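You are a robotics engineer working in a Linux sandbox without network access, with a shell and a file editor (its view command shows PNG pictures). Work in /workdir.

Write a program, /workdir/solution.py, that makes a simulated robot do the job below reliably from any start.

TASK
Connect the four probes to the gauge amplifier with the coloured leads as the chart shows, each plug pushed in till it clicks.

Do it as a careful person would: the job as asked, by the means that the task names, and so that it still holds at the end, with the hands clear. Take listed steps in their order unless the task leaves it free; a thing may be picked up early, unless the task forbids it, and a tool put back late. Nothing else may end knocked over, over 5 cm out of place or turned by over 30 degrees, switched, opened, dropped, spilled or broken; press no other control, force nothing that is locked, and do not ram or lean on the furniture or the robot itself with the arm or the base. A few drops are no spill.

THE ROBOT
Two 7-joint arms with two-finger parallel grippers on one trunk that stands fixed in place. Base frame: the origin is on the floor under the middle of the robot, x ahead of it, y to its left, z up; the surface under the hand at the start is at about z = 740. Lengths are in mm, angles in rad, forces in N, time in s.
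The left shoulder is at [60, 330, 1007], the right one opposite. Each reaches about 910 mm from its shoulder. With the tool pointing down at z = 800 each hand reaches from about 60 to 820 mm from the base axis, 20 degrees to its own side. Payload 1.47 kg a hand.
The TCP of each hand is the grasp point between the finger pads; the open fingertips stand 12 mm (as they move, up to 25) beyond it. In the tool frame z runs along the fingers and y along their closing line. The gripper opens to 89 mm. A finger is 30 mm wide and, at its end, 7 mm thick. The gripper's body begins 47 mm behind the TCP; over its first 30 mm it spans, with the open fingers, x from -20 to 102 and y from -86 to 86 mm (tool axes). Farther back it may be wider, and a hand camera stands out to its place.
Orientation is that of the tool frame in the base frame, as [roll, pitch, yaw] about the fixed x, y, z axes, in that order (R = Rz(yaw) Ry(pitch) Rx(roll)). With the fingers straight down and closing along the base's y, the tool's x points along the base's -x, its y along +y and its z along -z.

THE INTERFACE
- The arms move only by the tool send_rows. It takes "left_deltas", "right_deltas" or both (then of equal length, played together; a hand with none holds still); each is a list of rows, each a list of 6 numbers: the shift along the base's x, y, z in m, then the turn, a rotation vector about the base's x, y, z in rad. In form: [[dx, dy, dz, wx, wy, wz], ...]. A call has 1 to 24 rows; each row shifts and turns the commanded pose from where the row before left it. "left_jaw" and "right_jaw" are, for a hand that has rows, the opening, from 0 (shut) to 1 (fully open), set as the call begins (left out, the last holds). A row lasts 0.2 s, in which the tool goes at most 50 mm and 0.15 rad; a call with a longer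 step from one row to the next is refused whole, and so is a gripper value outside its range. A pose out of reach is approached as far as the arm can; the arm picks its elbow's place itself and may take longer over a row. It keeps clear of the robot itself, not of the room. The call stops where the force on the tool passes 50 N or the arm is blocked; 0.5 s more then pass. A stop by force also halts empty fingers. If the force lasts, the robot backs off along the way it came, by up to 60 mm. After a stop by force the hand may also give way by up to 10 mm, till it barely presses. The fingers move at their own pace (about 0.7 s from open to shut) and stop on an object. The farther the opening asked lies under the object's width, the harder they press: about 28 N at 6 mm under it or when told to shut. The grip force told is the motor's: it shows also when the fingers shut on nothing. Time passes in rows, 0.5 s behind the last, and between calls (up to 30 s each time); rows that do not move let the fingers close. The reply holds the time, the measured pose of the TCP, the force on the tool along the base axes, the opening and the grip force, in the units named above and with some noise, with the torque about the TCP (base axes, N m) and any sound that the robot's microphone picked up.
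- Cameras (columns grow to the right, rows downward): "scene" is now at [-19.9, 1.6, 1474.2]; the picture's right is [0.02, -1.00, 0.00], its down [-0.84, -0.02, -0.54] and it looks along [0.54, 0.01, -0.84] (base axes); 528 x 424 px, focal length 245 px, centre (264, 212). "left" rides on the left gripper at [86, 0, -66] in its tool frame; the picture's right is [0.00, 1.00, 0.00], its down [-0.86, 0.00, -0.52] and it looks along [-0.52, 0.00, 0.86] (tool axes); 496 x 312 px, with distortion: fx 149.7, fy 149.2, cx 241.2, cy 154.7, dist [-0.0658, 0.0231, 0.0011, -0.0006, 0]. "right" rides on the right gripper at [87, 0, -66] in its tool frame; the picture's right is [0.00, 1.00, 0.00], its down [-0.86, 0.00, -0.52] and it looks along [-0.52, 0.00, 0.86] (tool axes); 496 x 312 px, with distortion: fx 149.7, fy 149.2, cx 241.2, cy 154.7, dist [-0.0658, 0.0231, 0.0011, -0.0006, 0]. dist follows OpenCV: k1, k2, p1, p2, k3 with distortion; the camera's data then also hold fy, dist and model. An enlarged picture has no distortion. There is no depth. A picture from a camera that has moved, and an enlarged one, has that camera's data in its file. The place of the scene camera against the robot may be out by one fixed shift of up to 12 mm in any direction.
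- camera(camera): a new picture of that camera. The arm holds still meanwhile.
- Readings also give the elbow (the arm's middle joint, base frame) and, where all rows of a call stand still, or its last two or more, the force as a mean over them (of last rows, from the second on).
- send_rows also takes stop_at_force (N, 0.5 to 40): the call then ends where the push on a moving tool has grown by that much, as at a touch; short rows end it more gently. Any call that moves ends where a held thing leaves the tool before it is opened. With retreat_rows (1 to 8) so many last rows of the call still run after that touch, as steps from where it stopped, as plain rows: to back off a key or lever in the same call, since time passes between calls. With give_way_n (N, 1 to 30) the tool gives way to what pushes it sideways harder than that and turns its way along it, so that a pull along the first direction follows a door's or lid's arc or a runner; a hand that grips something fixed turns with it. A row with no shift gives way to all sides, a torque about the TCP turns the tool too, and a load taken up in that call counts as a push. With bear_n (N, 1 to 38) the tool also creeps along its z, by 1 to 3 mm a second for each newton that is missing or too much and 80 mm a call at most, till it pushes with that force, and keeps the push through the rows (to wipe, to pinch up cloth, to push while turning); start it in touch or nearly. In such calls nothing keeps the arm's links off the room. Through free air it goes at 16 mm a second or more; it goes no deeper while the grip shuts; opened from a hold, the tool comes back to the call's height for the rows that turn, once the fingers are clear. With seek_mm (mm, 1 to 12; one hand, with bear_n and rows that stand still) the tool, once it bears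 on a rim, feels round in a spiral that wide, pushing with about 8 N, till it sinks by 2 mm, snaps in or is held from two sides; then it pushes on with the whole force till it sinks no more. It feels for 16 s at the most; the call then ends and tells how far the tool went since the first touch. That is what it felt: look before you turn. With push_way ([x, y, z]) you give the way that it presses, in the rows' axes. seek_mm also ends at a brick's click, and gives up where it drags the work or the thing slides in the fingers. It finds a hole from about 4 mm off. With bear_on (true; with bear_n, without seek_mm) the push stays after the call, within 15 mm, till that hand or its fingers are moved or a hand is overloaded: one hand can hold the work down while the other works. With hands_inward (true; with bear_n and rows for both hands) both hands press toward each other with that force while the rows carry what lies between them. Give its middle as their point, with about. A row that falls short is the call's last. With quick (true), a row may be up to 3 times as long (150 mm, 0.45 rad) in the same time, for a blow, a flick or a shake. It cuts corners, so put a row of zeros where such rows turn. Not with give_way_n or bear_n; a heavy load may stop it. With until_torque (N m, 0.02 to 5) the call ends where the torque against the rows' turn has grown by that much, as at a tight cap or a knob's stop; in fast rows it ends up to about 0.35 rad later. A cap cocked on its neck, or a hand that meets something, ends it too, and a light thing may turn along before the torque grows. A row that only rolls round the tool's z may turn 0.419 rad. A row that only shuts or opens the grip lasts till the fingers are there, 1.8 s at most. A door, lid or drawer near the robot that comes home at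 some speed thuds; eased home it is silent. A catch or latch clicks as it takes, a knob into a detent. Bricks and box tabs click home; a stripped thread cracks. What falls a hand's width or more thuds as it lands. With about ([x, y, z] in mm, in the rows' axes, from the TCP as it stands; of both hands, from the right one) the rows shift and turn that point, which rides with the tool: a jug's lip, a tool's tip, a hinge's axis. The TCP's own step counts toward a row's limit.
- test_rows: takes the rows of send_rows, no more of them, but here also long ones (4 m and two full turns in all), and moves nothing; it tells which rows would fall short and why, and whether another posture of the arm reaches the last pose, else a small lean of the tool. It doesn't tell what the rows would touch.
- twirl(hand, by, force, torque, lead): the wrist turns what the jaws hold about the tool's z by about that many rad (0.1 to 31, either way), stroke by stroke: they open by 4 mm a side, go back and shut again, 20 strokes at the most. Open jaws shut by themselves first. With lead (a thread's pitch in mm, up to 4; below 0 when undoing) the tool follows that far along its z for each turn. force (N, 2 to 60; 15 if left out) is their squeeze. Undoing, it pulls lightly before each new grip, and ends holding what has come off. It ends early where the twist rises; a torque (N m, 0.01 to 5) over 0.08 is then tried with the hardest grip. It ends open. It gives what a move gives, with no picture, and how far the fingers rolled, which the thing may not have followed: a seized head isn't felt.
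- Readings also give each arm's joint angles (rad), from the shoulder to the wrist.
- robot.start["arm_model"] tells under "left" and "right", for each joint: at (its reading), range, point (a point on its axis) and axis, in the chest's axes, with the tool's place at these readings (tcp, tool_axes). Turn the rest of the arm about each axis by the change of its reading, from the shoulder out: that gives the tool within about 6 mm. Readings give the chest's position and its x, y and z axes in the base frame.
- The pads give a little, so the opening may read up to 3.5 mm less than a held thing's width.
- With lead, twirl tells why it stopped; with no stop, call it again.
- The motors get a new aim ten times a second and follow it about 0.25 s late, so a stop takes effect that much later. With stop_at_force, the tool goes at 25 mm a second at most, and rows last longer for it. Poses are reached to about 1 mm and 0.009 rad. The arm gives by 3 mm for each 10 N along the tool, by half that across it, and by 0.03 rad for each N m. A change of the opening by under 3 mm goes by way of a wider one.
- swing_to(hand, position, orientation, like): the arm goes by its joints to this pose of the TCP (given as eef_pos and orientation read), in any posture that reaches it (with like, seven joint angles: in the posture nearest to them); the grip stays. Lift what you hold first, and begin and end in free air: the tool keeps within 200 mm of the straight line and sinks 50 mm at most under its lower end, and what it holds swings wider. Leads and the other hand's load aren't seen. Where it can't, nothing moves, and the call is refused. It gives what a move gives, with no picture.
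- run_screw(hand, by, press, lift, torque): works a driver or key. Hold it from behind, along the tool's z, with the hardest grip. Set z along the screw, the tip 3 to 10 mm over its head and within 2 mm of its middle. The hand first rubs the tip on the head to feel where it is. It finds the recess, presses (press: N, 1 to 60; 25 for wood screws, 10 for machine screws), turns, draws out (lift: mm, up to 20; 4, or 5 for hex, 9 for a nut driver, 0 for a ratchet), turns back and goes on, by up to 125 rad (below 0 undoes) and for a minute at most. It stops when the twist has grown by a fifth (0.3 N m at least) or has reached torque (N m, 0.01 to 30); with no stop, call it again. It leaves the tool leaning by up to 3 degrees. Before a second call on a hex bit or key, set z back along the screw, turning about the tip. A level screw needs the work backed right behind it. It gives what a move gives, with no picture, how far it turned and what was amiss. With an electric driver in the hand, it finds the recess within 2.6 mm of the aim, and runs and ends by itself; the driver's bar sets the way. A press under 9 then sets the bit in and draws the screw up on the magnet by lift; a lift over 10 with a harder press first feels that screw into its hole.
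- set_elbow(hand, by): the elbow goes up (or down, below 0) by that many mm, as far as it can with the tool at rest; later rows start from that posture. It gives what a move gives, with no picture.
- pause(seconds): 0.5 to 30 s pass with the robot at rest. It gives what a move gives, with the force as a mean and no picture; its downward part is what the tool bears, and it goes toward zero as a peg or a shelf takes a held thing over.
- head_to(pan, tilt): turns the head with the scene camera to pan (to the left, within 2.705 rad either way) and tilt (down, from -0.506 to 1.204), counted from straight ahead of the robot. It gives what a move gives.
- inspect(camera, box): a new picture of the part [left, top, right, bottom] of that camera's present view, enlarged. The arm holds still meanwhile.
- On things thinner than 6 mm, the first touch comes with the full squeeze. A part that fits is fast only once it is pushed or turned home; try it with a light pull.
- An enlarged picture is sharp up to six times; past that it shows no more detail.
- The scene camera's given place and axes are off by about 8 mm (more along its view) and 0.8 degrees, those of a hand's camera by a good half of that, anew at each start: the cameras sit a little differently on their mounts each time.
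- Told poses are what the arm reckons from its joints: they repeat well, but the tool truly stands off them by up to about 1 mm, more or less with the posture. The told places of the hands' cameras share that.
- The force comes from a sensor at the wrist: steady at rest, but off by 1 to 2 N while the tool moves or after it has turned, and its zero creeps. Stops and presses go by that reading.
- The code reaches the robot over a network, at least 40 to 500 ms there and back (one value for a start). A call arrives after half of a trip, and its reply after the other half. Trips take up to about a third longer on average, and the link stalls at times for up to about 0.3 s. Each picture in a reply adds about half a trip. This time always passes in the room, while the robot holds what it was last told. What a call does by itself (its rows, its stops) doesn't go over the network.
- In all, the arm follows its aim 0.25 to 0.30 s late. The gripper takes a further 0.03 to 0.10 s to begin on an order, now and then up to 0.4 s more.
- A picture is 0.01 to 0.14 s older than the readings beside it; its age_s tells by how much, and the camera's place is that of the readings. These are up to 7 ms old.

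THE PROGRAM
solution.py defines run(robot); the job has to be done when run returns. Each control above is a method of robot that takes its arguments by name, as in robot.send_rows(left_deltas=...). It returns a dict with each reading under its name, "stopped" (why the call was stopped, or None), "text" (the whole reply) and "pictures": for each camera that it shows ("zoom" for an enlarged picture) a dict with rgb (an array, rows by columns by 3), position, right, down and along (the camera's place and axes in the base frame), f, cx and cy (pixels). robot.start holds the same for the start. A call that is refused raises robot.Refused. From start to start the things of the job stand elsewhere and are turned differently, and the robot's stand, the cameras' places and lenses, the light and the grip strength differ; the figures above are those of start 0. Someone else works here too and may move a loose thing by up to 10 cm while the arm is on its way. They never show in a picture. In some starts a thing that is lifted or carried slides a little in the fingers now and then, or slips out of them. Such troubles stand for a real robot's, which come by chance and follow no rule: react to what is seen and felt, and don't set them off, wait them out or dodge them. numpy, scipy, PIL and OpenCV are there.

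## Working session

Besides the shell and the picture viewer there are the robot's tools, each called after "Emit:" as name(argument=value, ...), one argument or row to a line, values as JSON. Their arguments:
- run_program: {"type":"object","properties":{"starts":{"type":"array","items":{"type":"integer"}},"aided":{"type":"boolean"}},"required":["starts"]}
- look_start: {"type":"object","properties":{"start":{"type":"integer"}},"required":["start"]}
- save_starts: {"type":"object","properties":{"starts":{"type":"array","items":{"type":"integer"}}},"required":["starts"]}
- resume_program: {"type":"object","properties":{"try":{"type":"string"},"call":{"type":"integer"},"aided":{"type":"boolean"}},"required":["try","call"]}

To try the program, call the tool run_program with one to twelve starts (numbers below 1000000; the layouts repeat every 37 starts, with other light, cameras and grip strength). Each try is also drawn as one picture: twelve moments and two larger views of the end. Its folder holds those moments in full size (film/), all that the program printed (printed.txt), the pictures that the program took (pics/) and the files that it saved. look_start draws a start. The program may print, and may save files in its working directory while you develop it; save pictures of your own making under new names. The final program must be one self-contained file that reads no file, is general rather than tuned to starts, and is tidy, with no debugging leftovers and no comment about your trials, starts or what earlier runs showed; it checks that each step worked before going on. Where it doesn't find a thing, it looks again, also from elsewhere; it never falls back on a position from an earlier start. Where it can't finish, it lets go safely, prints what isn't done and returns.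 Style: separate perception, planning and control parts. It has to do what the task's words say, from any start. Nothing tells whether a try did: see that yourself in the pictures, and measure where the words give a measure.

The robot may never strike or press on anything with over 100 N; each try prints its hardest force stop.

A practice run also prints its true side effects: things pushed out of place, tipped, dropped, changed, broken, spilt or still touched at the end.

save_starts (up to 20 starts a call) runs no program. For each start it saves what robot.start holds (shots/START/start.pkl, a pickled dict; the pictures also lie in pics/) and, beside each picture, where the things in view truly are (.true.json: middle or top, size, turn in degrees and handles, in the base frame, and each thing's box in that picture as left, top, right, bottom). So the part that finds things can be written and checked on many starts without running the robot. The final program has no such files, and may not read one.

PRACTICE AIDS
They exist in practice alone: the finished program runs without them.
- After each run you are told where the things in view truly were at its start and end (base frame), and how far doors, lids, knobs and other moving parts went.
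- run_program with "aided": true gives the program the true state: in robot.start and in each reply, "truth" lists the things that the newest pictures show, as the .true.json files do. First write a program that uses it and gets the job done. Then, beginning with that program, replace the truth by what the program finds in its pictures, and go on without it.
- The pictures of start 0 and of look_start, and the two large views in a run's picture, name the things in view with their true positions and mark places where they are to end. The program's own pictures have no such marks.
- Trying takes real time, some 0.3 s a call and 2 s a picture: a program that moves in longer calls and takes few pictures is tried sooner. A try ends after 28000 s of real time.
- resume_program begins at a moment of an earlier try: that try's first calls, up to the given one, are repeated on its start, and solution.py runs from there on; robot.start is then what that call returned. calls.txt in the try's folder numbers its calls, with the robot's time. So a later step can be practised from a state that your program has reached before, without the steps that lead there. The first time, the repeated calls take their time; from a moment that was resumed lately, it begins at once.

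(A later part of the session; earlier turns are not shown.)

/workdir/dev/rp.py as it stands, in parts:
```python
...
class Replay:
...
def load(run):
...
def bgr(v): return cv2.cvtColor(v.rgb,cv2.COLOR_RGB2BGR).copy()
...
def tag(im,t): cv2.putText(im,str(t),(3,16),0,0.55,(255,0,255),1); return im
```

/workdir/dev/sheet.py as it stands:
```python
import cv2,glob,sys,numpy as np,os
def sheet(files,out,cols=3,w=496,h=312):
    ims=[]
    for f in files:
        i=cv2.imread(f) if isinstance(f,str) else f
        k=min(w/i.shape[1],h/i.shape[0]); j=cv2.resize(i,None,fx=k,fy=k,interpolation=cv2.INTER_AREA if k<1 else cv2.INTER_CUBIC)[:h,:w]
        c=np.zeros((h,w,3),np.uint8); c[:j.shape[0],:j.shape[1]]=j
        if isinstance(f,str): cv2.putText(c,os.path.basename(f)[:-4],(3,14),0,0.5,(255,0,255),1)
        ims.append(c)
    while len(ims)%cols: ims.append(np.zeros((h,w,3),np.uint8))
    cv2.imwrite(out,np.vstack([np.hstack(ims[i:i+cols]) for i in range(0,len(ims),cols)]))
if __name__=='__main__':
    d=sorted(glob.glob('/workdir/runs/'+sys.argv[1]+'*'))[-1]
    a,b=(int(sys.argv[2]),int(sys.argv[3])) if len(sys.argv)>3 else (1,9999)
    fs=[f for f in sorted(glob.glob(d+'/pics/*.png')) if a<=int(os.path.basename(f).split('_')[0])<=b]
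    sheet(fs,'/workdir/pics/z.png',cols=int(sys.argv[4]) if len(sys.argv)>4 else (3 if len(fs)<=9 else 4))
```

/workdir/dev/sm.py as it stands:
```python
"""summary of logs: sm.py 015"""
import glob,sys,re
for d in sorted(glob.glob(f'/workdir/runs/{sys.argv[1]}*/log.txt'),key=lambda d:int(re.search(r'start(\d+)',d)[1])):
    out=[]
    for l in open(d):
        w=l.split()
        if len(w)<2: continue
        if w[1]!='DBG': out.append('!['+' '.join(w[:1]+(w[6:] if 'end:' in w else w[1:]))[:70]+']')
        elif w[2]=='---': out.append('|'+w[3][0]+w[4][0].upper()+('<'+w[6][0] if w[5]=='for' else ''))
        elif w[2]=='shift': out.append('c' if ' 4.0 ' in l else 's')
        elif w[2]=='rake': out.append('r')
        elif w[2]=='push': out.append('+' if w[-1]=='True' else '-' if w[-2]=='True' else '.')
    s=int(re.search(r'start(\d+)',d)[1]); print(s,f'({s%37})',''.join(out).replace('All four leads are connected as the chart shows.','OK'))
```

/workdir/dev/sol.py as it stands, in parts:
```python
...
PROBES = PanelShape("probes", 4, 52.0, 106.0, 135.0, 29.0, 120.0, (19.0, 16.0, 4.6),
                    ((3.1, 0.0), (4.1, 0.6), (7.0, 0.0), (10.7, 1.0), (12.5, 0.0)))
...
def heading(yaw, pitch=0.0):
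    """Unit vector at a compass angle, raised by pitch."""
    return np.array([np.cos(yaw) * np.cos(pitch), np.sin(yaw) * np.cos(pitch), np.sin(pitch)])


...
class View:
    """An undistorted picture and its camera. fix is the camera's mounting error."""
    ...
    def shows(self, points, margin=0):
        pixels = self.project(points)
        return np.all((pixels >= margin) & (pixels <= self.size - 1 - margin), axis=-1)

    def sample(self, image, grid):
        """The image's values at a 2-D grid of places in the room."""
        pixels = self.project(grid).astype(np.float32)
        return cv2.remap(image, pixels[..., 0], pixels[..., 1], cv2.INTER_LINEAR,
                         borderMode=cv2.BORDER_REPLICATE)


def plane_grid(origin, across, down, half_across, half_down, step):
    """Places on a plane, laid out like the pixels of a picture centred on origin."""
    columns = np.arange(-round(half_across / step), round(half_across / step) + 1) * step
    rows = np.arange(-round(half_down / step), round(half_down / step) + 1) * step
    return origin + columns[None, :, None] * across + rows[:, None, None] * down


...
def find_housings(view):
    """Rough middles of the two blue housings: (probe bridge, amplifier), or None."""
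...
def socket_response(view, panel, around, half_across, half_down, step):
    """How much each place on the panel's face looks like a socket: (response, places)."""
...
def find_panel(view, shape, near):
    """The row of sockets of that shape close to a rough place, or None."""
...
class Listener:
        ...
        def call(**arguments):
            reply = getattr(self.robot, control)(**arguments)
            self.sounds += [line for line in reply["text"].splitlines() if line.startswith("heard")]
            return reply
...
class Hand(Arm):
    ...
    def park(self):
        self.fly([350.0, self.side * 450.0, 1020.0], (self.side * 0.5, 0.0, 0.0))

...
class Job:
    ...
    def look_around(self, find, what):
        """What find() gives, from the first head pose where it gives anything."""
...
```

Emit:
run_program(
  starts=[76,79,80,81,83,87,88,89,92,93,94,95],
)

```text
start 76: the program ran to its end; ended at 316 s after 180 calls; force stops 0; side effects: none; picture: runs/017_start76/film.png
truly, at the start (base frame, mm): red lead middle [381.0, -48.0, 742.0]; red plug middle [394.0, 238.0, 747.0], turned 177.0 degrees; red plug middle [371.0, -333.0, 747.0], turned -2.0 degrees; yellow lead middle [342.0, 118.0, 743.0]; yellow plug middle [395.0, 396.0, 747.0], turned -13.0 degrees; yellow plug middle [270.0, -153.0, 747.0], turned 167.0 degrees; blue lead middle [438.0, -71.0, 743.0]; blue plug middle [453.0, 206.0, 747.0], turned 176.0 degrees; blue plug middle [426.0, -348.0, 747.0], turned -2.0 degrees; green lead middle [308.0, 20.0, 742.0]; green plug middle [318.0, 296.0, 747.0], turned 17.0 degrees; green plug middle [311.0, -257.0, 747.0], turned 1.0 degrees; wiring chart middle [768.0, -4.0, 908.0], turned -91.0 degrees
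truly, at the end (base frame, mm): red lead middle [388.0, 33.0, 774.0]; red plug middle [491.0, 218.0, 846.0], turned -92.0 degrees; red plug middle [491.0, -160.0, 792.0], turned 92.0 degrees; yellow lead middle [358.0, 65.0, 778.0]; yellow plug middle [491.0, 166.0, 846.0], turned 62.0 degrees; yellow plug middle [491.0, -68.0, 792.0], turned -88.0 degrees; blue lead middle [393.0, -60.0, 773.0]; blue plug middle [491.0, 114.0, 846.0], turned 88.0 degrees; blue plug middle [491.0, -252.0, 792.0], turned -89.0 degrees; green lead middle [360.0, -9.0, 777.0]; green plug middle [491.0, 62.0, 846.0], turned -102.0 degrees; green plug middle [491.0, -114.0, 792.0], turned -88.0 degrees; rest post middle [435.0, 810.0, 778.0], turned -90.0 degrees; data tag middle [360.0, 810.0, 757.0], turned -90.0 degrees
180 All four leads are connected as the chart shows.

start 79: the program ran to its end; ended at 23 s after 15 calls; force stops 0; side effects: none; picture: runs/017_start79/film.png
truly, at the start (base frame, mm): red lead middle [495.0, 204.0, 742.0]; red plug middle [564.0, 482.0, 747.0], turned 165.0 degrees; red plug middle [425.0, -72.0, 747.0], turned -14.0 degrees; yellow lead middle [319.0, 192.0, 742.0]; yellow plug middle [320.0, 478.0, 747.0], turned 4.0 degrees; yellow plug middle [319.0, -94.0, 747.0], turned 4.0 degrees; blue lead middle [450.0, 153.0, 744.0]; blue plug middle [435.0, 428.0, 747.0], turned 177.0 degrees; blue plug middle [469.0, -123.0, 747.0], turned 3.0 degrees; green lead middle [418.0, 144.0, 742.0]; green plug middle [492.0, 409.0, 747.0], turned 163.0 degrees; green plug middle [359.0, -126.0, 747.0], turned -13.0 degrees; data tag middle [410.0, 910.0, 757.0], turned -90.0 degrees; rest post middle [485.0, 910.0, 778.0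], turned -90.0 degrees; clamp sleeve middle [560.0, 910.0, 801.0], turned -90.0 degrees
truly, at the end (base frame, mm): red lead middle [495.0, 204.0, 742.0]; red plug middle [564.0, 482.0, 747.0], turned 165.0 degrees; red plug middle [425.0, -72.0, 747.0], turned -14.0 degrees; yellow lead middle [319.0, 192.0, 742.0]; yellow plug middle [320.0, 478.0, 747.0], turned 4.0 degrees; yellow plug middle [319.0, -94.0, 747.0], turned 4.0 degrees; blue lead middle [450.0, 153.0, 744.0]; blue plug middle [435.0, 428.0, 747.0], turned 177.0 degrees; blue plug middle [469.0, -123.0, 747.0], turned 3.0 degrees; green lead middle [418.0, 144.0, 742.0]; green plug middle [492.0, 409.0, 747.0], turned 163.0 degrees; green plug middle [359.0, -126.0, 747.0], turned -13.0 degrees
15 Not done: the left arm stopped short. Still to be plugged in: all leads.

start 80: the program ran to its end; ended at 290 s after 177 calls; force stops 0; side effects: none; picture: runs/017_start80/film.png
truly, at the start (base frame, mm): red lead middle [374.0, 11.0, 742.0]; red plug middle [372.0, 297.0, 747.0], turned 180.0 degrees; red plug middle [380.0, -274.0, 747.0], turned 2.0 degrees; yellow lead middle [289.0, 118.0, 742.0]; yellow plug middle [299.0, 403.0, 747.0], turned 1.0 degrees; yellow plug middle [279.0, -168.0, 747.0], turned 2.0 degrees; blue lead middle [431.0, -42.0, 743.0]; blue plug middle [427.0, 236.0, 747.0], turned -180.0 degrees; blue plug middle [439.0, -319.0, 747.0], turned 2.0 degrees; green lead middle [323.0, -71.0, 742.0]; green plug middle [342.0, 207.0, 747.0], turned 164.0 degrees; green plug middle [306.0, -347.0, 747.0], turned -1.0 degrees; wiring chart middle [759.0, -10.0, 908.0], turned -90.0 degrees
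truly, at the end (base frame, mm): red lead middle [389.0, 32.0, 772.0]; red plug middle [490.0, 218.0, 845.0], turned -60.0 degrees; red plug middle [491.0, -160.0, 792.0], turned 92.0 degrees; yellow lead middle [357.0, 64.0, 779.0]; yellow plug middle [491.0, 166.0, 846.0], turned 71.0 degrees; yellow plug middle [491.0, -68.0, 793.0], turned -85.0 degrees; blue lead middle [393.0, -64.0, 775.0]; blue plug middle [491.0, 114.0, 846.0], turned 91.0 degrees; blue plug middle [491.0, -252.0, 792.0], turned -90.0 degrees; green lead middle [360.0, -12.0, 776.0]; green plug middle [491.0, 62.0, 847.0], turned 143.0 degrees; green plug middle [491.0, -114.0, 791.0], turned -95.0 degrees; rest post middle [435.0, 810.0, 778.0], turned -90.0 degrees; data tag middle [360.0, 810.0, 757.0], turned -90.0 degrees
177 All four leads are connected as the chart shows.

start 81: the program ran to its end; ended at 406 s after 199 calls; force stops 0; side effects: none; picture: runs/017_start81/film.png
truly, at the start (base frame, mm): red lead middle [423.0, 101.0, 742.0]; red plug middle [405.0, 387.0, 747.0], turned -177.0 degrees; red plug middle [445.0, -183.0, 747.0], turned 5.0 degrees; yellow lead middle [342.0, 113.0, 743.0]; yellow plug middle [335.0, 398.0, 747.0], turned 4.0 degrees; yellow plug middle [357.0, -171.0, 747.0], turned -164.0 degrees; blue lead middle [503.0, -57.0, 743.0]; blue plug middle [505.0, 221.0, 747.0], turned 179.0 degrees; blue plug middle [506.0, -334.0, 747.0], turned 1.0 degrees; green lead middle [367.0, 15.0, 742.0]; green plug middle [380.0, 294.0, 747.0], turned 180.0 degrees; green plug middle [342.0, -261.0, 747.0], turned 1.0 degrees; wiring chart middle [810.0, 93.0, 908.0], turned -90.0 degrees
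truly, at the end (base frame, mm): red lead middle [439.0, 83.0, 774.0]; red plug middle [541.0, 268.0, 846.0], turned -114.0 degrees; red plug middle [541.0, -110.0, 792.0], turned 91.0 degrees; yellow lead middle [406.0, 103.0, 777.0]; yellow plug middle [541.0, 216.0, 846.0], turned 56.0 degrees; yellow plug middle [540.0, -18.0, 791.0], turned 111.0 degrees; blue lead middle [443.0, -16.0, 774.0]; blue plug middle [541.0, 164.0, 846.0], turned -80.0 degrees; blue plug middle [541.0, -202.0, 792.0], turned 85.0 degrees; green lead middle [413.0, 48.0, 778.0]; green plug middle [541.0, 112.0, 846.0], turned 95.0 degrees; green plug middle [541.0, -64.0, 793.0], turned -85.0 degrees
199 All four leads are connected as the chart shows.

start 83: the program ran to its end; ended at 72 s after 42 calls; force stops 0; side effects: none; picture: runs/017_start83/film.png
truly, at the start (base frame, mm): red lead middle [439.0, 64.0, 742.0]; red plug middle [470.0, 349.0, 747.0], turned 173.0 degrees; red plug middle [412.0, -219.0, 747.0], turned -5.0 degrees; yellow lead middle [293.0, -35.0, 742.0]; yellow plug middle [300.0, 251.0, 747.0], turned 2.0 degrees; yellow plug middle [287.0, -321.0, 747.0], turned 3.0 degrees; blue lead middle [486.0, 7.0, 743.0]; blue plug middle [514.0, 283.0, 747.0], turned 174.0 degrees; blue plug middle [463.0, -270.0, 747.0], turned -4.0 degrees; green lead middle [385.0, -106.0, 742.0]; green plug middle [409.0, 171.0, 747.0], turned 164.0 degrees; green plug middle [362.0, -382.0, 747.0], turned -2.0 degrees; wiring chart middle [809.0, -60.0, 908.0], turned -90.0 degrees
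truly, at the end (base frame, mm): red lead middle [439.0, 64.0, 742.0]; red plug middle [470.0, 349.0, 747.0], turned 173.0 degrees; red plug middle [412.0, -219.0, 747.0], turned -5.0 degrees; yellow lead middle [293.0, -35.0, 742.0]; yellow plug middle [300.0, 251.0, 747.0], turned 2.0 degrees; yellow plug middle [287.0, -321.0, 747.0], turned 3.0 degrees; blue lead middle [486.0, 7.0, 743.0]; blue plug middle [514.0, 283.0, 747.0], turned 174.0 degrees; blue plug middle [463.0, -270.0, 747.0], turned -4.0 degrees; green lead middle [385.0, -106.0, 742.0]; green plug middle [409.0, 171.0, 747.0], turned 164.0 degrees; green plug middle [362.0, -382.0, 747.0], turned -2.0 degrees; data tag middle [410.0, 760.0, 757.0], turned -90.0 degrees; rest post middle [485.0, 760.0, 778.0], turned -90.0 degrees; clamp sleeve middle [560.0, 760.0, 801.0], turned -90.0 degrees
42 Not done: the sockets of the probes could not be measured. Still to be plugged in: all leads.

start 87: the program ran to its end; ended at 295 s after 175 calls; force stops 0; side effects: none; picture: runs/017_start87/film.png
truly, at the start (base frame, mm): red lead middle [474.0, -97.0, 742.0]; red plug middle [415.0, 181.0, 747.0], turned -169.0 degrees; red plug middle [544.0, -372.0, 747.0], turned 14.0 degrees; yellow lead middle [335.0, 120.0, 742.0]; yellow plug middle [365.0, 405.0, 747.0], turned 7.0 degrees; yellow plug middle [306.0, -164.0, 747.0], turned 4.0 degrees; blue lead middle [462.0, 98.0, 743.0]; blue plug middle [477.0, 370.0, 747.0], turned -175.0 degrees; blue plug middle [467.0, -164.0, 747.0], turned 24.0 degrees; green lead middle [328.0, -47.0, 743.0]; green plug middle [292.0, 208.0, 747.0], turned -13.0 degrees; green plug middle [404.0, -305.0, 747.0], turned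 7.0 degrees; wiring chart middle [809.0, -10.0, 908.0], turned -90.0 degrees
truly, at the end (base frame, mm): red lead middle [440.0, 32.0, 773.0]; red plug middle [541.0, 218.0, 846.0], turned -89.0 degrees; red plug middle [541.0, -160.0, 792.0], turned -38.0 degrees; yellow lead middle [407.0, 60.0, 778.0]; yellow plug middle [540.0, 166.0, 845.0], turned 37.0 degrees; yellow plug middle [541.0, -68.0, 792.0], turned 56.0 degrees; blue lead middle [444.0, -64.0, 774.0]; blue plug middle [541.0, 114.0, 846.0], turned -88.0 degrees; blue plug middle [541.0, -252.0, 792.0], turned 85.0 degrees; green lead middle [406.0, -28.0, 782.0]; green plug middle [541.0, 62.0, 846.0], turned 92.0 degrees; green plug middle [541.0, -114.0, 792.0], turned -102.0 degrees; data tag middle [410.0, 810.0, 757.0], turned -90.0 degrees
175 All four leads are connected as the chart shows.

start 88: the program ran to its end; ended at 396 s after 224 calls; force stops 0; side effects: none; picture: runs/017_start88/film.png
truly, at the start (base frame, mm): red lead middle [546.0, -193.0, 742.0]; red plug middle [564.0, 92.0, 747.0], turned 176.0 degrees; red plug middle [534.0, -478.0, 747.0], turned 1.0 degrees; yellow lead middle [397.0, -152.0, 742.0]; yellow plug middle [389.0, 134.0, 747.0], turned 5.0 degrees; yellow plug middle [406.0, -437.0, 747.0], turned 6.0 degrees; blue lead middle [512.0, -70.0, 743.0]; blue plug middle [519.0, 209.0, 747.0], turned -179.0 degrees; blue plug middle [499.0, -349.0, 747.0], turned -4.0 degrees; green lead middle [482.0, -95.0, 743.0]; green plug middle [439.0, 181.0, 747.0], turned 11.0 degrees; green plug middle [541.0, -366.0, 747.0], turned -162.0 degrees
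truly, at the end (base frame, mm): red lead middle [484.0, -25.0, 784.0]; red plug middle [591.0, 168.0, 846.0], turned -78.0 degrees; red plug middle [591.0, -210.0, 792.0], turned 94.0 degrees; yellow lead middle [457.0, 5.0, 777.0]; yellow plug middle [591.0, 116.0, 846.0], turned 101.0 degrees; yellow plug middle [591.0, -118.0, 791.0], turned 107.0 degrees; blue lead middle [489.0, -115.0, 775.0]; blue plug middle [591.0, 64.0, 846.0], turned 89.0 degrees; blue plug middle [591.0, -302.0, 792.0], turned -95.0 degrees; green lead middle [481.0, -69.0, 776.0]; green plug middle [591.0, 12.0, 846.0], turned -88.0 degrees; green plug middle [591.0, -164.0, 792.0], turned 90.0 degrees; data tag middle [460.0, 760.0, 757.0], turned -90.0 degrees
224 All four leads are connected as the chart shows.

start 89: the program ran to its end; ended at 381 s after 228 calls; force stops 0; side effects: none; picture: runs/017_start89/film.png
truly, at the start (base frame, mm): red lead middle [448.0, 82.0, 742.0]; red plug middle [452.0, 369.0, 747.0], turned 179.0 degrees; red plug middle [449.0, -203.0, 747.0], turned 1.0 degrees; yellow lead middle [310.0, -138.0, 743.0]; yellow plug middle [259.0, 141.0, 747.0], turned 11.0 degrees; yellow plug middle [365.0, -415.0, 747.0], turned -177.0 degrees; blue lead middle [406.0, -93.0, 743.0]; blue plug middle [396.0, 184.0, 747.0], turned -178.0 degrees; blue plug middle [420.0, -370.0, 747.0], turned 3.0 degrees; green lead middle [352.0, -30.0, 743.0]; green plug middle [353.0, 246.0, 747.0], turned 1.0 degrees; green plug middle [351.0, -303.0, 748.0], turned -158.0 degrees; wiring chart middle [759.0, -10.0, 908.0], turned -90.0 degrees
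truly, at the end (base frame, mm): red lead middle [387.0, 25.0, 777.0]; red plug middle [491.0, 218.0, 846.0], turned -79.0 degrees; red plug middle [491.0, -160.0, 792.0], turned 92.0 degrees; yellow lead middle [368.0, 47.0, 775.0]; yellow plug middle [491.0, 166.0, 846.0], turned 80.0 degrees; yellow plug middle [491.0, -68.0, 792.0], turned 88.0 degrees; blue lead middle [394.0, -67.0, 773.0]; blue plug middle [491.0, 114.0, 846.0], turned -88.0 degrees; blue plug middle [491.0, -252.0, 792.0], turned 93.0 degrees; green lead middle [372.0, -13.0, 772.0]; green plug middle [491.0, 62.0, 846.0], turned -91.0 degrees; green plug middle [491.0, -114.0, 792.0], turned -100.0 degrees; rest post middle [435.0, 810.0, 778.0], turned -90.0 degrees; data tag middle [360.0, 810.0, 757.0], turned -90.0 degrees
228 All four leads are connected as the chart shows.

start 92: the program ran to its end; ended at 570 s after 291 calls; force stops 0; side effects: none; picture: runs/017_start92/film.png
truly, at the start (base frame, mm): red lead middle [455.0, 74.0, 742.0]; red plug middle [434.0, 360.0, 747.0], turned -176.0 degrees; red plug middle [479.0, -210.0, 747.0], turned 5.0 degrees; yellow lead middle [434.0, -63.0, 742.0]; yellow plug middle [376.0, 217.0, 747.0], turned 15.0 degrees; yellow plug middle [491.0, -342.0, 747.0], turned 15.0 degrees; blue lead middle [526.0, -16.0, 743.0]; blue plug middle [518.0, 261.0, 747.0], turned -179.0 degrees; blue plug middle [538.0, -294.0, 747.0], turned 3.0 degrees; green lead middle [569.0, -34.0, 742.0]; green plug middle [568.0, 245.0, 747.0], turned 165.0 degrees; green plug middle [571.0, -311.0, 747.0], turned 3.0 degrees
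truly, at the end (base frame, mm): red lead middle [492.0, 32.0, 769.0]; red plug middle [591.0, 218.0, 846.0], turned -52.0 degrees; red plug middle [591.0, -160.0, 792.0], turned -87.0 degrees; yellow lead middle [458.0, 57.0, 776.0]; yellow plug middle [591.0, 166.0, 846.0], turned -80.0 degrees; yellow plug middle [591.0, -68.0, 792.0], turned -106.0 degrees; blue lead middle [487.0, -65.0, 782.0]; blue plug middle [591.0, 114.0, 846.0], turned -94.0 degrees; blue plug middle [591.0, -252.0, 792.0], turned 5.0 degrees; green lead middle [462.0, -19.0, 776.0]; green plug middle [590.0, 62.0, 846.0], turned -93.0 degrees; green plug middle [590.0, -114.0, 793.0], turned -55.0 degrees
291 All four leads are connected as the chart shows.

start 93: the program ran to its end; ended at 283 s after 177 calls; force stops 0; side effects: none; picture: runs/017_start93/film.png
truly, at the start (base frame, mm): red lead middle [391.0, -97.0, 745.0]; red plug middle [412.0, 183.0, 747.0], turned -28.0 degrees; red plug middle [408.0, -382.0, 747.0], turned 179.0 degrees; yellow lead middle [319.0, -53.0, 742.0]; yellow plug middle [294.0, 231.0, 747.0], turned 9.0 degrees; yellow plug middle [343.0, -338.0, 747.0], turned 9.0 degrees; blue lead middle [483.0, 50.0, 743.0]; blue plug middle [504.0, 327.0, 747.0], turned 175.0 degrees; blue plug middle [467.0, -228.0, 747.0], turned -3.0 degrees; green lead middle [411.0, 12.0, 742.0]; green plug middle [445.0, 282.0, 747.0], turned 166.0 degrees; green plug middle [388.0, -260.0, 747.0], turned -7.0 degrees
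truly, at the end (base frame, mm): red lead middle [434.0, 33.0, 781.0]; red plug middle [541.0, 218.0, 846.0], turned -89.0 degrees; red plug middle [541.0, -160.0, 792.0], turned -87.0 degrees; yellow lead middle [407.0, 53.0, 778.0]; yellow plug middle [541.0, 166.0, 846.0], turned -89.0 degrees; yellow plug middle [541.0, -68.0, 792.0], turned 103.0 degrees; blue lead middle [442.0, -64.0, 774.0]; blue plug middle [541.0, 114.0, 846.0], turned -90.0 degrees; blue plug middle [541.0, -252.0, 792.0], turned 94.0 degrees; green lead middle [415.0, 0.0, 773.0]; green plug middle [541.0, 62.0, 846.0], turned 83.0 degrees; green plug middle [541.0, -114.0, 792.0], turned -89.0 degrees; data tag middle [410.0, 810.0, 757.0], turned -90.0 degrees
177 All four leads are connected as the chart shows.

start 94: the program ran to its end; ended at 373 s after 212 calls; force stops 0; side effects: none; picture: runs/017_start94/film.png
truly, at the start (base frame, mm): red lead middle [538.0, 0.0, 743.0]; red plug middle [524.0, 283.0, 747.0], turned -177.0 degrees; red plug middle [562.0, -284.0, 747.0], turned 2.0 degrees; yellow lead middle [364.0, -120.0, 743.0]; yellow plug middle [324.0, 161.0, 747.0], turned 10.0 degrees; yellow plug middle [416.0, -401.0, 747.0], turned 18.0 degrees; blue lead middle [522.0, -117.0, 743.0]; blue plug middle [547.0, 157.0, 747.0], turned 172.0 degrees; blue plug middle [510.0, -395.0, 747.0], turned -4.0 degrees; green lead middle [389.0, -33.0, 743.0]; green plug middle [375.0, 244.0, 747.0], turned 4.0 degrees; green plug middle [405.0, -307.0, 748.0], turned -155.0 degrees
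truly, at the end (base frame, mm): red lead middle [489.0, -11.0, 774.0]; red plug middle [590.0, 168.0, 846.0], turned -107.0 degrees; red plug middle [591.0, -210.0, 792.0], turned -90.0 degrees; yellow lead middle [359.0, -78.0, 713.0]; yellow plug middle [259.0, -41.0, 509.0], turned -31.0 degrees; yellow plug middle [591.0, -118.0, 792.0], turned 31.0 degrees; blue lead middle [492.0, -110.0, 773.0]; blue plug middle [591.0, 64.0, 846.0], turned -76.0 degrees; blue plug middle [591.0, -302.0, 792.0], turned -90.0 degrees; green lead middle [459.0, -51.0, 778.0]; green plug middle [591.0, 12.0, 846.0], turned -90.0 degrees; green plug middle [591.0, -164.0, 792.0], turned -81.0 degrees; data tag middle [460.0, 760.0, 757.0], turned -90.0 degrees; rest post middle [535.0, 760.0, 778.0], turned -90.0 degrees
212 Not done: no loose plug is in sight that can be handled. Still to be plugged in: the yellow lead at the probes.

start 95: the program ran to its end; ended at 325 s after 190 calls; force stops 0; side effects: none; picture: runs/017_start95/film.png
truly, at the start (base frame, mm): red lead middle [471.0, 110.0, 742.0]; red plug middle [469.0, 397.0, 747.0], turned 168.0 degrees; red plug middle [477.0, -175.0, 747.0], turned 12.0 degrees; yellow lead middle [507.0, -145.0, 744.0]; yellow plug middle [523.0, 127.0, 747.0], turned 160.0 degrees; yellow plug middle [551.0, -424.0, 747.0], turned 9.0 degrees; blue lead middle [505.0, -37.0, 746.0]; blue plug middle [509.0, 231.0, 747.0], turned 172.0 degrees; blue plug middle [503.0, -302.0, 747.0], turned 12.0 degrees; green lead middle [445.0, 7.0, 742.0]; green plug middle [454.0, 285.0, 747.0], turned 165.0 degrees; green plug middle [438.0, -270.0, 747.0], turned 2.0 degrees
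truly, at the end (base frame, mm): red lead middle [484.0, 32.0, 781.0]; red plug middle [591.0, 218.0, 846.0], turned 69.0 degrees; red plug middle [591.0, -160.0, 792.0], turned -91.0 degrees; yellow lead middle [485.0, 3.0, 777.0]; yellow plug middle [591.0, 166.0, 846.0], turned 91.0 degrees; yellow plug middle [591.0, -68.0, 792.0], turned -90.0 degrees; blue lead middle [490.0, -50.0, 777.0]; blue plug middle [591.0, 114.0, 846.0], turned 88.0 degrees; blue plug middle [591.0, -252.0, 793.0], turned -87.0 degrees; green lead middle [459.0, -20.0, 777.0]; green plug middle [591.0, 62.0, 846.0], turned -89.0 degrees; green plug middle [591.0, -114.0, 792.0], turned 87.0 degrees
190 All four leads are connected as the chart shows.
```

```bash
cd /workdir; python3 dev/sm.py 017; cat runs/017_start79/log.txt runs/017_start83/log.txt; cd dev; cat > t26.py <<'EOF'
from rp import *
ims=[]
for r in ('79','83'):
    log=pickle.load(open(f'/workdir/runs/017_start{r}/rec.pkl','rb'))
    n=0
    for i,(name,k,x) in enumerate(log[:16]):
        if name in('inspect','camera') and n<4: n+=1; ims.append(tag(bgr(View(list(x['pictures'].values())[-1])),f'{r}:{i}'))
        if name=='send_rows' and r=='79': print(i,x['left_eef_pos'],x['stopped'],[l for l in x['text'].splitlines() if 'reach' in l])
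    job=Job(Replay(log))
    for h in job.hands.values(): h.park()
    print(find_housings(View(log[4][2]['pictures']['scene'])))
    print([(p.shape.name,p.centre,p.yaw) for p,_ in job.look_around(job.spot_panels,'')])
sheet(ims,'/workdir/pics/z.png',4,400,300)
EOF
python3 t26.py
```

```text
76 (2) |bLc|bL+|bR+|rR+|yL+|rL+|gL+|gR+|yR+![180 OK]
79 (5) ![15 Not done: the left arm stopped short. Still to be plugged in: all l]
80 (6) |bL+|bRs|rR+|bR+|gL+|rL+|yL+|yR+|gR+![177 OK]
81 (7) |bLr|rR+|bR+|bL+|gLs|gL+|rL+|yRs|yR+|gR+|yL+![199 OK]
83 (9) ![42 Not done: the sockets of the probes could not be measured. Still to]
87 (13) |bR+|rRr|bL+|rR+|rL+|yR+|gR+|yL+|gL+![175 OK]
88 (14) |rLr|gRs|rR+|gR+|rLs|bL+|bR+|gLs|gL+|yR+|yLs|rL+|yL+![224 OK]
89 (15) |rRc|rLc|rRs|yR+|gR+|rR+|rLs|bR+|bL+|gL+|rL+|yL-+![228 OK]
92 (18) |gLr|gRr|gL![59 something is under the fingers.]|gL![70 something is under the fingers.]|bL![81 something is under the fingers.]|bL![92 something is under the fingers.]|bLs|yR+|rL+|rRs|gRs|bR+|rR+|gR+|yL+|gLr|bLs|gL+|bL+![291 OK]
93 (19) |gL+|bR+|bLc|bL+|rR+|rL+|gR+|yR+|yL+![177 OK]
94 (20) |rRr|bLr|bLs|rL+|rRs|rR+|bL+|bR+|yR+|gR+|gL+![212 Not done: no loose plug is in sight that can be handled. Still to ]
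95 (21) |yL+|bL+|gLs|rL+|yRs|yR+|rR+|bR+|gR+|gL+![190 OK]
15 Not done: the left arm stopped short. Still to be plugged in: all leads.
16 DBG cal left [0. 0. 0. 0. 0. 0.] [534.  94. 846.] 0 inf
26 DBG cal left [0. 0. 0. 0. 0. 0.] [534.  94. 846.] 0 inf
36 DBG cal left [0. 0. 0. 0. 0. 0.] [534.  94. 846.] 0 inf
42 Not done: the sockets of the probes could not be measured. Still to be plugged in: all leads.
1 [350.1, 449.8, 1019.5] None []
2 [350.2, 449.9, 1019.8] None []
7 [477.9, 225.6, 957.3] None []
9 [483.1, 195.1, 960.9] None ['left hand out of reach, approached as far as the arm can: row 5 (row 5: joint 2, 7 at its end (1 is at the shoulder); short by 11.0 mm and 0.122 rad)']
10 [482.9, 194.8, 961.4] None []
11 [483.2, 194.4, 1000.8] None []
12 [350.0, 450.2, 1020.5] None []
13 [350.4, 449.6, 1020.4] None []
14 [350.3, 449.7, 1020.4] None []
15 [350.3, 449.6, 1020.4] None []
(array([610. , 216.6, 852. ]), array([599.76, -64.91, 852.  ]))
[('probes', array([546. , 226.6, 846. ]), np.float64(0.0)), ('amplifier', array([548.76, -65.91, 792.  ]), np.float64(0.0))]
(array([598.,  86., 852.]), array([ 582.05, -198.27,  852.  ]))
[('probes', array([534.,  94., 846.]), np.float64(0.0)), ('amplifier', array([ 534.05, -199.27,  792.  ]), np.float64(0.0))]
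```

View /workdir/pics/z.png

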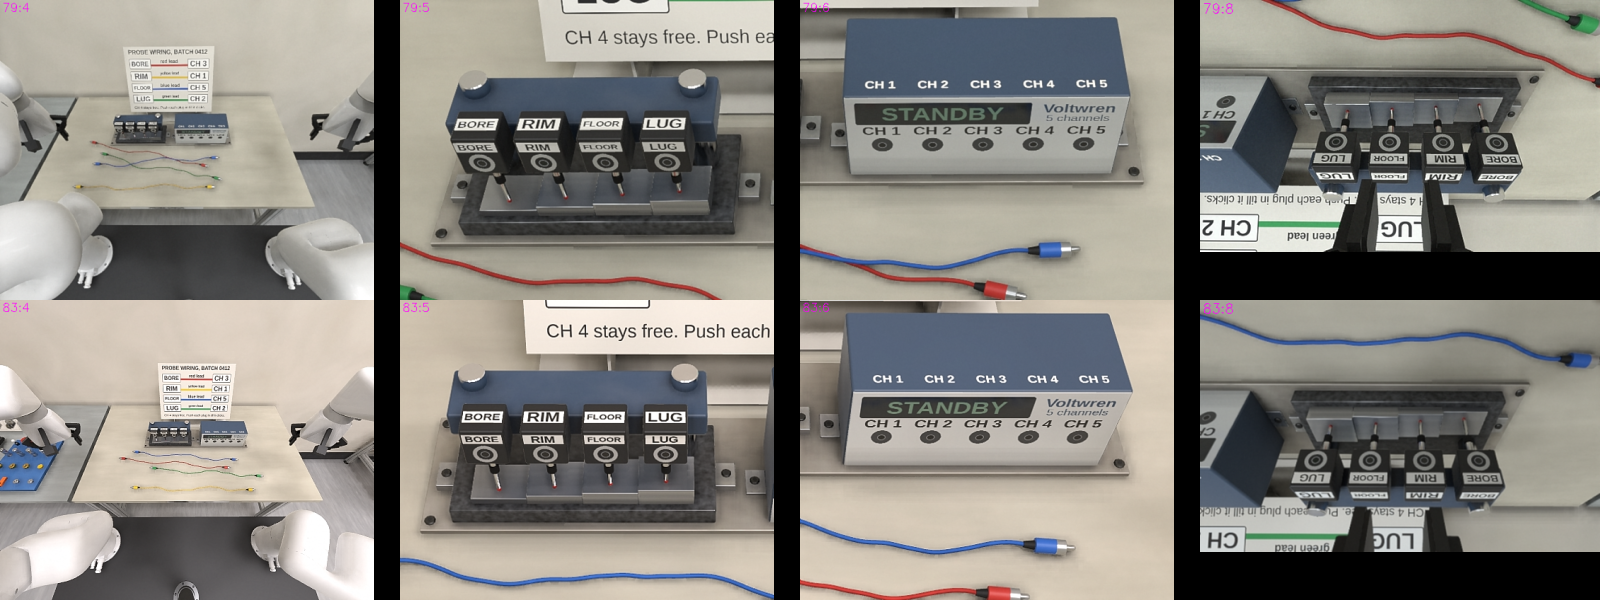

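```bash
cd /workdir/dev; cat > t27.py <<'EOF'
from rp import *
for d in sorted(glob.glob('/workdir/runs/01[57]_*')):
    log=pickle.load(open(d+'/rec.pkl','rb'))
    s=log[0][2]['pictures']
    out=[d[-2:],[round(s[c]['f']) for c in ('scene','left','right')]]
    pics=[x['pictures']['zoom'] for n,k,x in log[:17] if n=='inspect' and k['camera']=='left']
    job=Job(Replay(log))
    out+= [job.hands['left'].mount_place.round(), job.hands['right'].mount_place.round()]
    for h in job.hands.values(): h.park()
    rough=job.look_around(job.spot_panels,'')[0][0]
    p=find_panel(View(pics[0]),PROBES,rough.centre)
    out.append(p and (p.centre-rough.centre).round())
    p=p or rough
    out.append([round(float(np.median([socket_response(View(q),p,s,16,16,0.25)[0].max() for s in p.sockets])),2) for q in pics])
    J=np.array([x['left_joint angles'] for n,k,x in log[7:16] if n=='send_rows'])
    out+=['j2',J[:,1].min(),J[:,1].max(),'j7',J[:,6].min(),J[:,6].max()]
    print(*out)
print([j['range'] for j in log[0][2]['arm_model']['left']['joints']] if 'joints' in log[0][2]['arm_model']['left'] else log[0][2]['arm_model']['left'])
EOF
python3 t27.py
```

```text
38 [270, 150, 150] [ 87.  -1. -67.] [ 85.  -1. -66.] [-14.  -3.   0.] [0.93, 0.92, 0.95, 0.93, 0.91] j2 -0.068 0.347 j7 -2.702 -1.321
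40 [198, 150, 150] [ 86.  -0. -67.] [ 85.   1. -66.] [  8. -15.   0.] [0.91, 0.9, 0.93, 0.93, 0.89] j2 -0.264 0.117 j7 -2.819 -1.285
41 [244, 150, 150] [ 87.   0. -67.] [ 88.  -0. -66.] [5. 3. 0.] [0.93, 0.89, 0.92, 0.94, 0.9] j2 -0.48 -0.063 j7 -2.665 -1.175
45 [263, 150, 150] [ 87.  -0. -67.] [ 86.  -1. -66.] [ 16. -12.   0.] [0.88, 0.74, 0.74, 0.84, 0.87] j2 -0.349 0.007 j7 -2.641 -1.189
47 [214, 150, 150] [ 86.  -0. -66.] [ 85.  -1. -66.] [18.  0.  0.] [0.94, 0.92, 0.94, 0.95, 0.85] j2 -0.054 0.305 j7 -2.724 -1.285
48 [227, 150, 150] [ 86.  -0. -67.] [ 86.   0. -66.] [3. 6. 0.] [0.92, 0.89, 0.91, 0.93, 0.89] j2 -0.382 -0.019 j7 -2.674 -1.218
53 [233, 150, 150] [ 86.   1. -67.] [ 87.   1. -66.] [-11.  10.   0.] [0.9, 0.87, 0.87, 0.89, 0.89] j2 -0.246 0.096 j7 -2.618 -1.18
54 [244, 150, 150] [ 86.  -0. -67.] [ 85.  -0. -66.] [19. -7.  0.] [0.95, 0.94, 0.95, 0.95, 0.94] j2 -0.218 0.119 j7 -2.513 -1.114
61 [232, 150, 150] [ 85.   0. -65.] [ 86.   1. -66.] [-13.  14.   0.] [0.89, 0.92, 0.92, 0.85, 0.9] j2 -0.398 0.18 j7 -2.843 -1.19
66 [242, 150, 150] [ 87.  -0. -67.] [ 86.  -1. -66.] [-9. -9.  0.] [0.95, 0.94, 0.96, 0.97, 0.93] j2 -0.276 0.098 j7 -2.695 -1.199
72 [198, 150, 150] [ 86.  -0. -67.] [ 85.   0. -66.] [14.  4.  0.] [0.94, 0.91, 0.94, 0.95, 0.92] j2 -0.309 0.033 j7 -2.615 -1.171
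73 [265, 150, 150] [ 86.  -0. -66.] [ 85.   1. -66.] [ 7. 16.  0.] [0.89, 0.88, 0.91, 0.89, 0.87] j2 -0.258 0.077 j7 -2.613 -1.169
76 [241, 150, 150] [ 86.   0. -67.] [ 87.   1. -66.] [ -1. -10.   0.] [0.92, 0.85, 0.86, 0.9, 0.91] j2 -0.429 -0.03 j7 -2.705 -1.211
79 [265, 150, 150] [ 86.   1. -67.] [ 87.   1. -66.] [ 9. 14.  0.] [0.93] j2 -2.021 -0.675 j7 2.356 3.061
80 [258, 150, 150] [ 86.   1. -67.] [ 88.   1. -66.] [-3. 12.  0.] [0.89, 0.85, 0.88, 0.89, 0.86] j2 -0.365 0.0 j7 -2.698 -1.216
81 [242, 150, 150] [ 87.  -0. -67.] [ 86.  -1. -64.] [-17.   3.   0.] [0.92, 0.89, 0.93, 0.94, 0.89] j2 -0.365 0.267 j7 -3.054 -1.302
83 [224, 150, 150] [ 87.   0. -67.] [ 87.  -1. -66.] None [0.29, 0.27, 0.25, 0.37, 0.26] j2 -0.23 0.148 j7 -2.628 -1.21
87 [259, 150, 150] [ 87.   0. -67.] [ 87.  -2. -66.] [-20.  10.   0.] [0.95, 0.94, 0.96, 0.94, 0.93] j2 -0.183 0.229 j7 -2.878 -1.302
88 [239, 150, 150] [ 88.  -0. -65.] [ 86.   1. -66.] [-11.   2.   0.] [0.92, 0.82, 0.86, 0.91, 0.89] j2 0.007 0.377 j7 -2.698 -1.314
89 [270, 150, 150] [ 86.  -0. -67.] [ 87.   1. -65.] [ 2. -8.  0.] [0.92, 0.9, 0.92, 0.93, 0.91] j2 -0.401 -0.026 j7 -2.712 -1.239
92 [257, 150, 150] [ 87.  -0. -67.] [ 87.  -2. -66.] [21. 17.  0.] [0.92, 0.88, 0.91, 0.93, 0.9] j2 -0.087 0.283 j7 -2.808 -1.316
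93 [232, 150, 150] [ 87.   0. -66.] [ 88.  -1. -66.] [  7. -15.   0.] [0.95, 0.92, 0.94, 0.96, 0.93] j2 -0.269 0.115 j7 -2.805 -1.278
94 [232, 150, 150] [ 87.  -0. -67.] [ 87.  -1. -66.] [ 13. -11.   0.] [0.87, 0.79, 0.8, 0.85, 0.87] j2 -0.033 0.328 j7 -2.74 -1.307
95 [199, 150, 150] [ 86.  -0. -67.] [ 86.  -2. -66.] [17.  4.  0.] [0.91, 0.92, 0.92, 0.89, 0.84] j2 -0.127 0.25 j7 -2.831 -1.304
{'at': [0.69359, -0.25063, -0.24522, 2.08305, -0.06248, 1.30324, -2.66913], 'range': [[-3.05433, 3.05433], [-2.02458, 2.05949], [-3.05433, 3.05433], [-0.05236, 3.15905], [-3.05433, 3.05433], [-1.65806, 3.10669], [-3.05433, 3.05433]], 'point': [[60.0, 330.0, 0.0], [60.0, 330.0, 0.0], [4.1, 376.5, 283.8], [50.2, 354.7, 296.5], [364.8, 199.5, 280.3], [364.8, 199.5, 280.3], [432.4, 165.0, 183.2]], 'axis': [[0.0, 0.0, -1.0], [0.6392, 0.769, 0.0], [0.1908, -0.1586, -0.9687], [0.4392, 0.8964, -0.0602], [-0.8587, 0.4386, 0.2651], [0.4548, 0.8906, -0.0001], [0.0007, -0.0003, 1.0]], 'slides': [False, False, False, False, False, False, False], 'tcp': [432.3, 165.0, 33.4], 'tool_axes': [[-1.0, -0.0004, 0.0007], [-0.0004, 1.0, 0.0003], [-0.0007, 0.0003, -1.0]]}
```

```bash
cd /workdir/dev; grep -n 'DBG ---' ../runs/017_start94/log.txt; cat > sv.py <<'EOF'
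"""sv.py run call... : top-down mosaics of surveys ending at these calls"""
from rp import *
def top(job,view,i):
    c=job.station.centre; g=plane_grid(np.array([c[0]-170,c[1],743.]),heading(-np.pi/2),heading(np.pi),560,230,1.5)
    out=np.zeros(g.shape[:2]+(3,),np.uint8)
    for j in (i-1,i):
        v=view(j); m=v.shows(g); out[m]=v.sample(bgr(v),g)[m]
    return tag(out,i)
if __name__=='__main__':
    log,job,view=load('*_start'+sys.argv[1]); print(job.station.centre)
    sheet([top(job,view,int(i)) for i in sys.argv[2:]],'/workdir/pics/z.png',2,747,307)
EOF
python3 sv.py 94 $(grep 'DBG ---' ../runs/017_start94/log.txt | tail -4 | cut -d' ' -f1); python3 - <<'EOF'
import pickle,glob,numpy as np
J=[(d.split('/')[-2],pickle.load(open(d,'rb'))) for d in glob.glob('/workdir/shots/*/start.pkl')]
J+=[(d.split('/')[-2][9:],pickle.load(open(d,'rb'))[0][2]) for d in glob.glob('/workdir/runs/01[57]*/rec.pkl')]
for h in ('left','right'):
    A=np.array([s[h+'_joint angles'] for _,s in J]); print(h,len(A),A.min(0),A.max(0),[(n,s[h+'_joint angles'],s[h+'_eef_pos']) for n,s in J if s[h+'_joint angles'][6]*(1 if h=='left' else -1)>0][:3])
log=pickle.load(open('/workdir/runs/017_start79/rec.pkl','rb'))
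for i in (0,1,2,7,9,12): print(i,log[i][2]['left_joint angles'],log[i][2]['right_joint angles'])
log=pickle.load(open('/workdir/runs/017_start81/rec.pkl','rb'))
for i in (0,2,7,9,17,28,60,100,150,len(log)-3):
    while log[i][0]!='send_rows': i+=1
    print(i,log[i][2]['left_joint angles'],log[i][2]['right_joint angles'])
EOF
```

```text
4:33 DBG --- red right None 8 8 44
7:44 DBG --- blue left None 8 8 71
10:55 DBG --- blue left None 8 8 96
14:67 DBG --- red left None 8 8 119
20:83 DBG --- red right None 7 7 147
24:95 DBG --- red right None 7 7 168
30:112 DBG --- blue left None 6 6 198
36:129 DBG --- blue right None 5 5 228
42:145 DBG --- yellow right None 4 4 258
48:161 DBG --- green right None 3 3 287
54:178 DBG --- green left None 1 1 317
[604.7  -60.63 819.  ]
left 61 [-1.138 -0.791 -1.686  1.606 -0.775  1.117 -2.798] [2.25  0.394 0.836 2.199 0.342 1.562 2.824] [('26', [-1.002, -0.449, 0.836, 2.19, 0.342, 1.281, 2.824], [452.7, 337.7, 1011.1]), ('79', [-1.138, -0.271, 0.166, 2.073, 0.045, 1.335, 2.154], [293.7, 655.0, 1051.8])]
right 61 [-1.23  -0.838 -1.548  1.662 -0.75   1.143 -2.841] [ 1.96   0.717  1.592  2.234  0.009  1.676 -2.321] [('3', [1.03, -0.475, -0.379, 2.124, -0.171, 1.464, -2.435], [361.6, -151.5, 1082.8]), ('23', [1.361, -0.648, -0.759, 2.086, -0.429, 1.557, -2.423], [402.3, -228.6, 1083.3]), ('33', [0.531, -0.075, 0.002, 1.993, 0.0, 1.223, -2.609], [452.0, -99.3, 1012.5])]
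0 [-1.138, -0.271, 0.166, 2.073, 0.045, 1.335, 2.154] [0.625, -0.162, 0.073, 1.885, 0.009, 1.419, -2.447]
1 [-1.009, -0.656, 0.476, 2.398, 0.293, 1.351, 2.955] [0.625, -0.162, 0.073, 1.885, 0.009, 1.419, -2.447]
2 [-1.009, -0.654, 0.476, 2.396, 0.293, 1.351, 2.955] [0.225, -0.66, -0.478, 2.4, -0.293, 1.351, -2.745]
7 [-0.754, -0.675, 1.009, 2.548, 0.768, 0.67, 2.866] [0.225, -0.66, -0.478, 2.4, -0.293, 1.351, -2.744]
9 [-1.517, -2.021, 0.911, 2.314, 1.543, 1.913, 3.061] [0.225, -0.66, -0.478, 2.4, -0.293, 1.351, -2.744]
12 [-1.895, -1.253, 0.855, 2.309, 0.833, 1.827, 2.356] [0.227, -0.66, -0.476, 2.4, -0.293, 1.351, -2.744]
1 [0.735, -0.922, -0.782, 2.363, -0.595, 1.534, -2.421] [0.506, -0.093, 0.003, 2.091, 0.0, 1.143, -2.634]
2 [0.737, -0.918, -0.782, 2.361, -0.595, 1.534, -2.421] [0.126, -0.628, -0.407, 2.396, -0.237, 1.339, -2.794]
7 [1.204, -0.365, -0.82, 2.449, -0.73, 0.653, -2.25] [0.127, -0.628, -0.405, 2.396, -0.237, 1.339, -2.793]
9 [1.206, -0.028, -0.635, 2.15, -0.539, 0.951, -1.566] [0.127, -0.628, -0.405, 2.396, -0.237, 1.339, -2.793]
17 [0.724, -0.904, -0.78, 2.361, -0.581, 1.525, -2.433] [0.127, -0.628, -0.405, 2.396, -0.237, 1.339, -2.793]
28 [0.724, -0.902, -0.778, 2.36, -0.581, 1.527, -2.436] [-0.066, -0.588, -0.26, 2.402, -0.147, 1.316, -2.885]
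62 [2.66, 0.569, -3.061, 2.405, 0.037, 1.299, -3.061] [-0.361, 0.136, 0.372, 2.316, -0.077, 0.703, -1.515]
100 [1.192, 0.215, -1.154, 2.545, 0.379, 0.545, -1.778] [-0.349, -0.567, -0.037, 2.403, -0.017, 1.306, -3.014]
151 [2.655, 0.569, -3.056, 2.405, 0.037, 1.304, -3.058] [-0.564, -0.269, 0.874, 2.66, 0.326, 0.682, -1.573]
197 [2.656, 0.562, -3.06, 2.4, 0.037, 1.307, -3.058] [-0.351, -0.569, -0.031, 2.403, -0.021, 1.307, -3.018]
```

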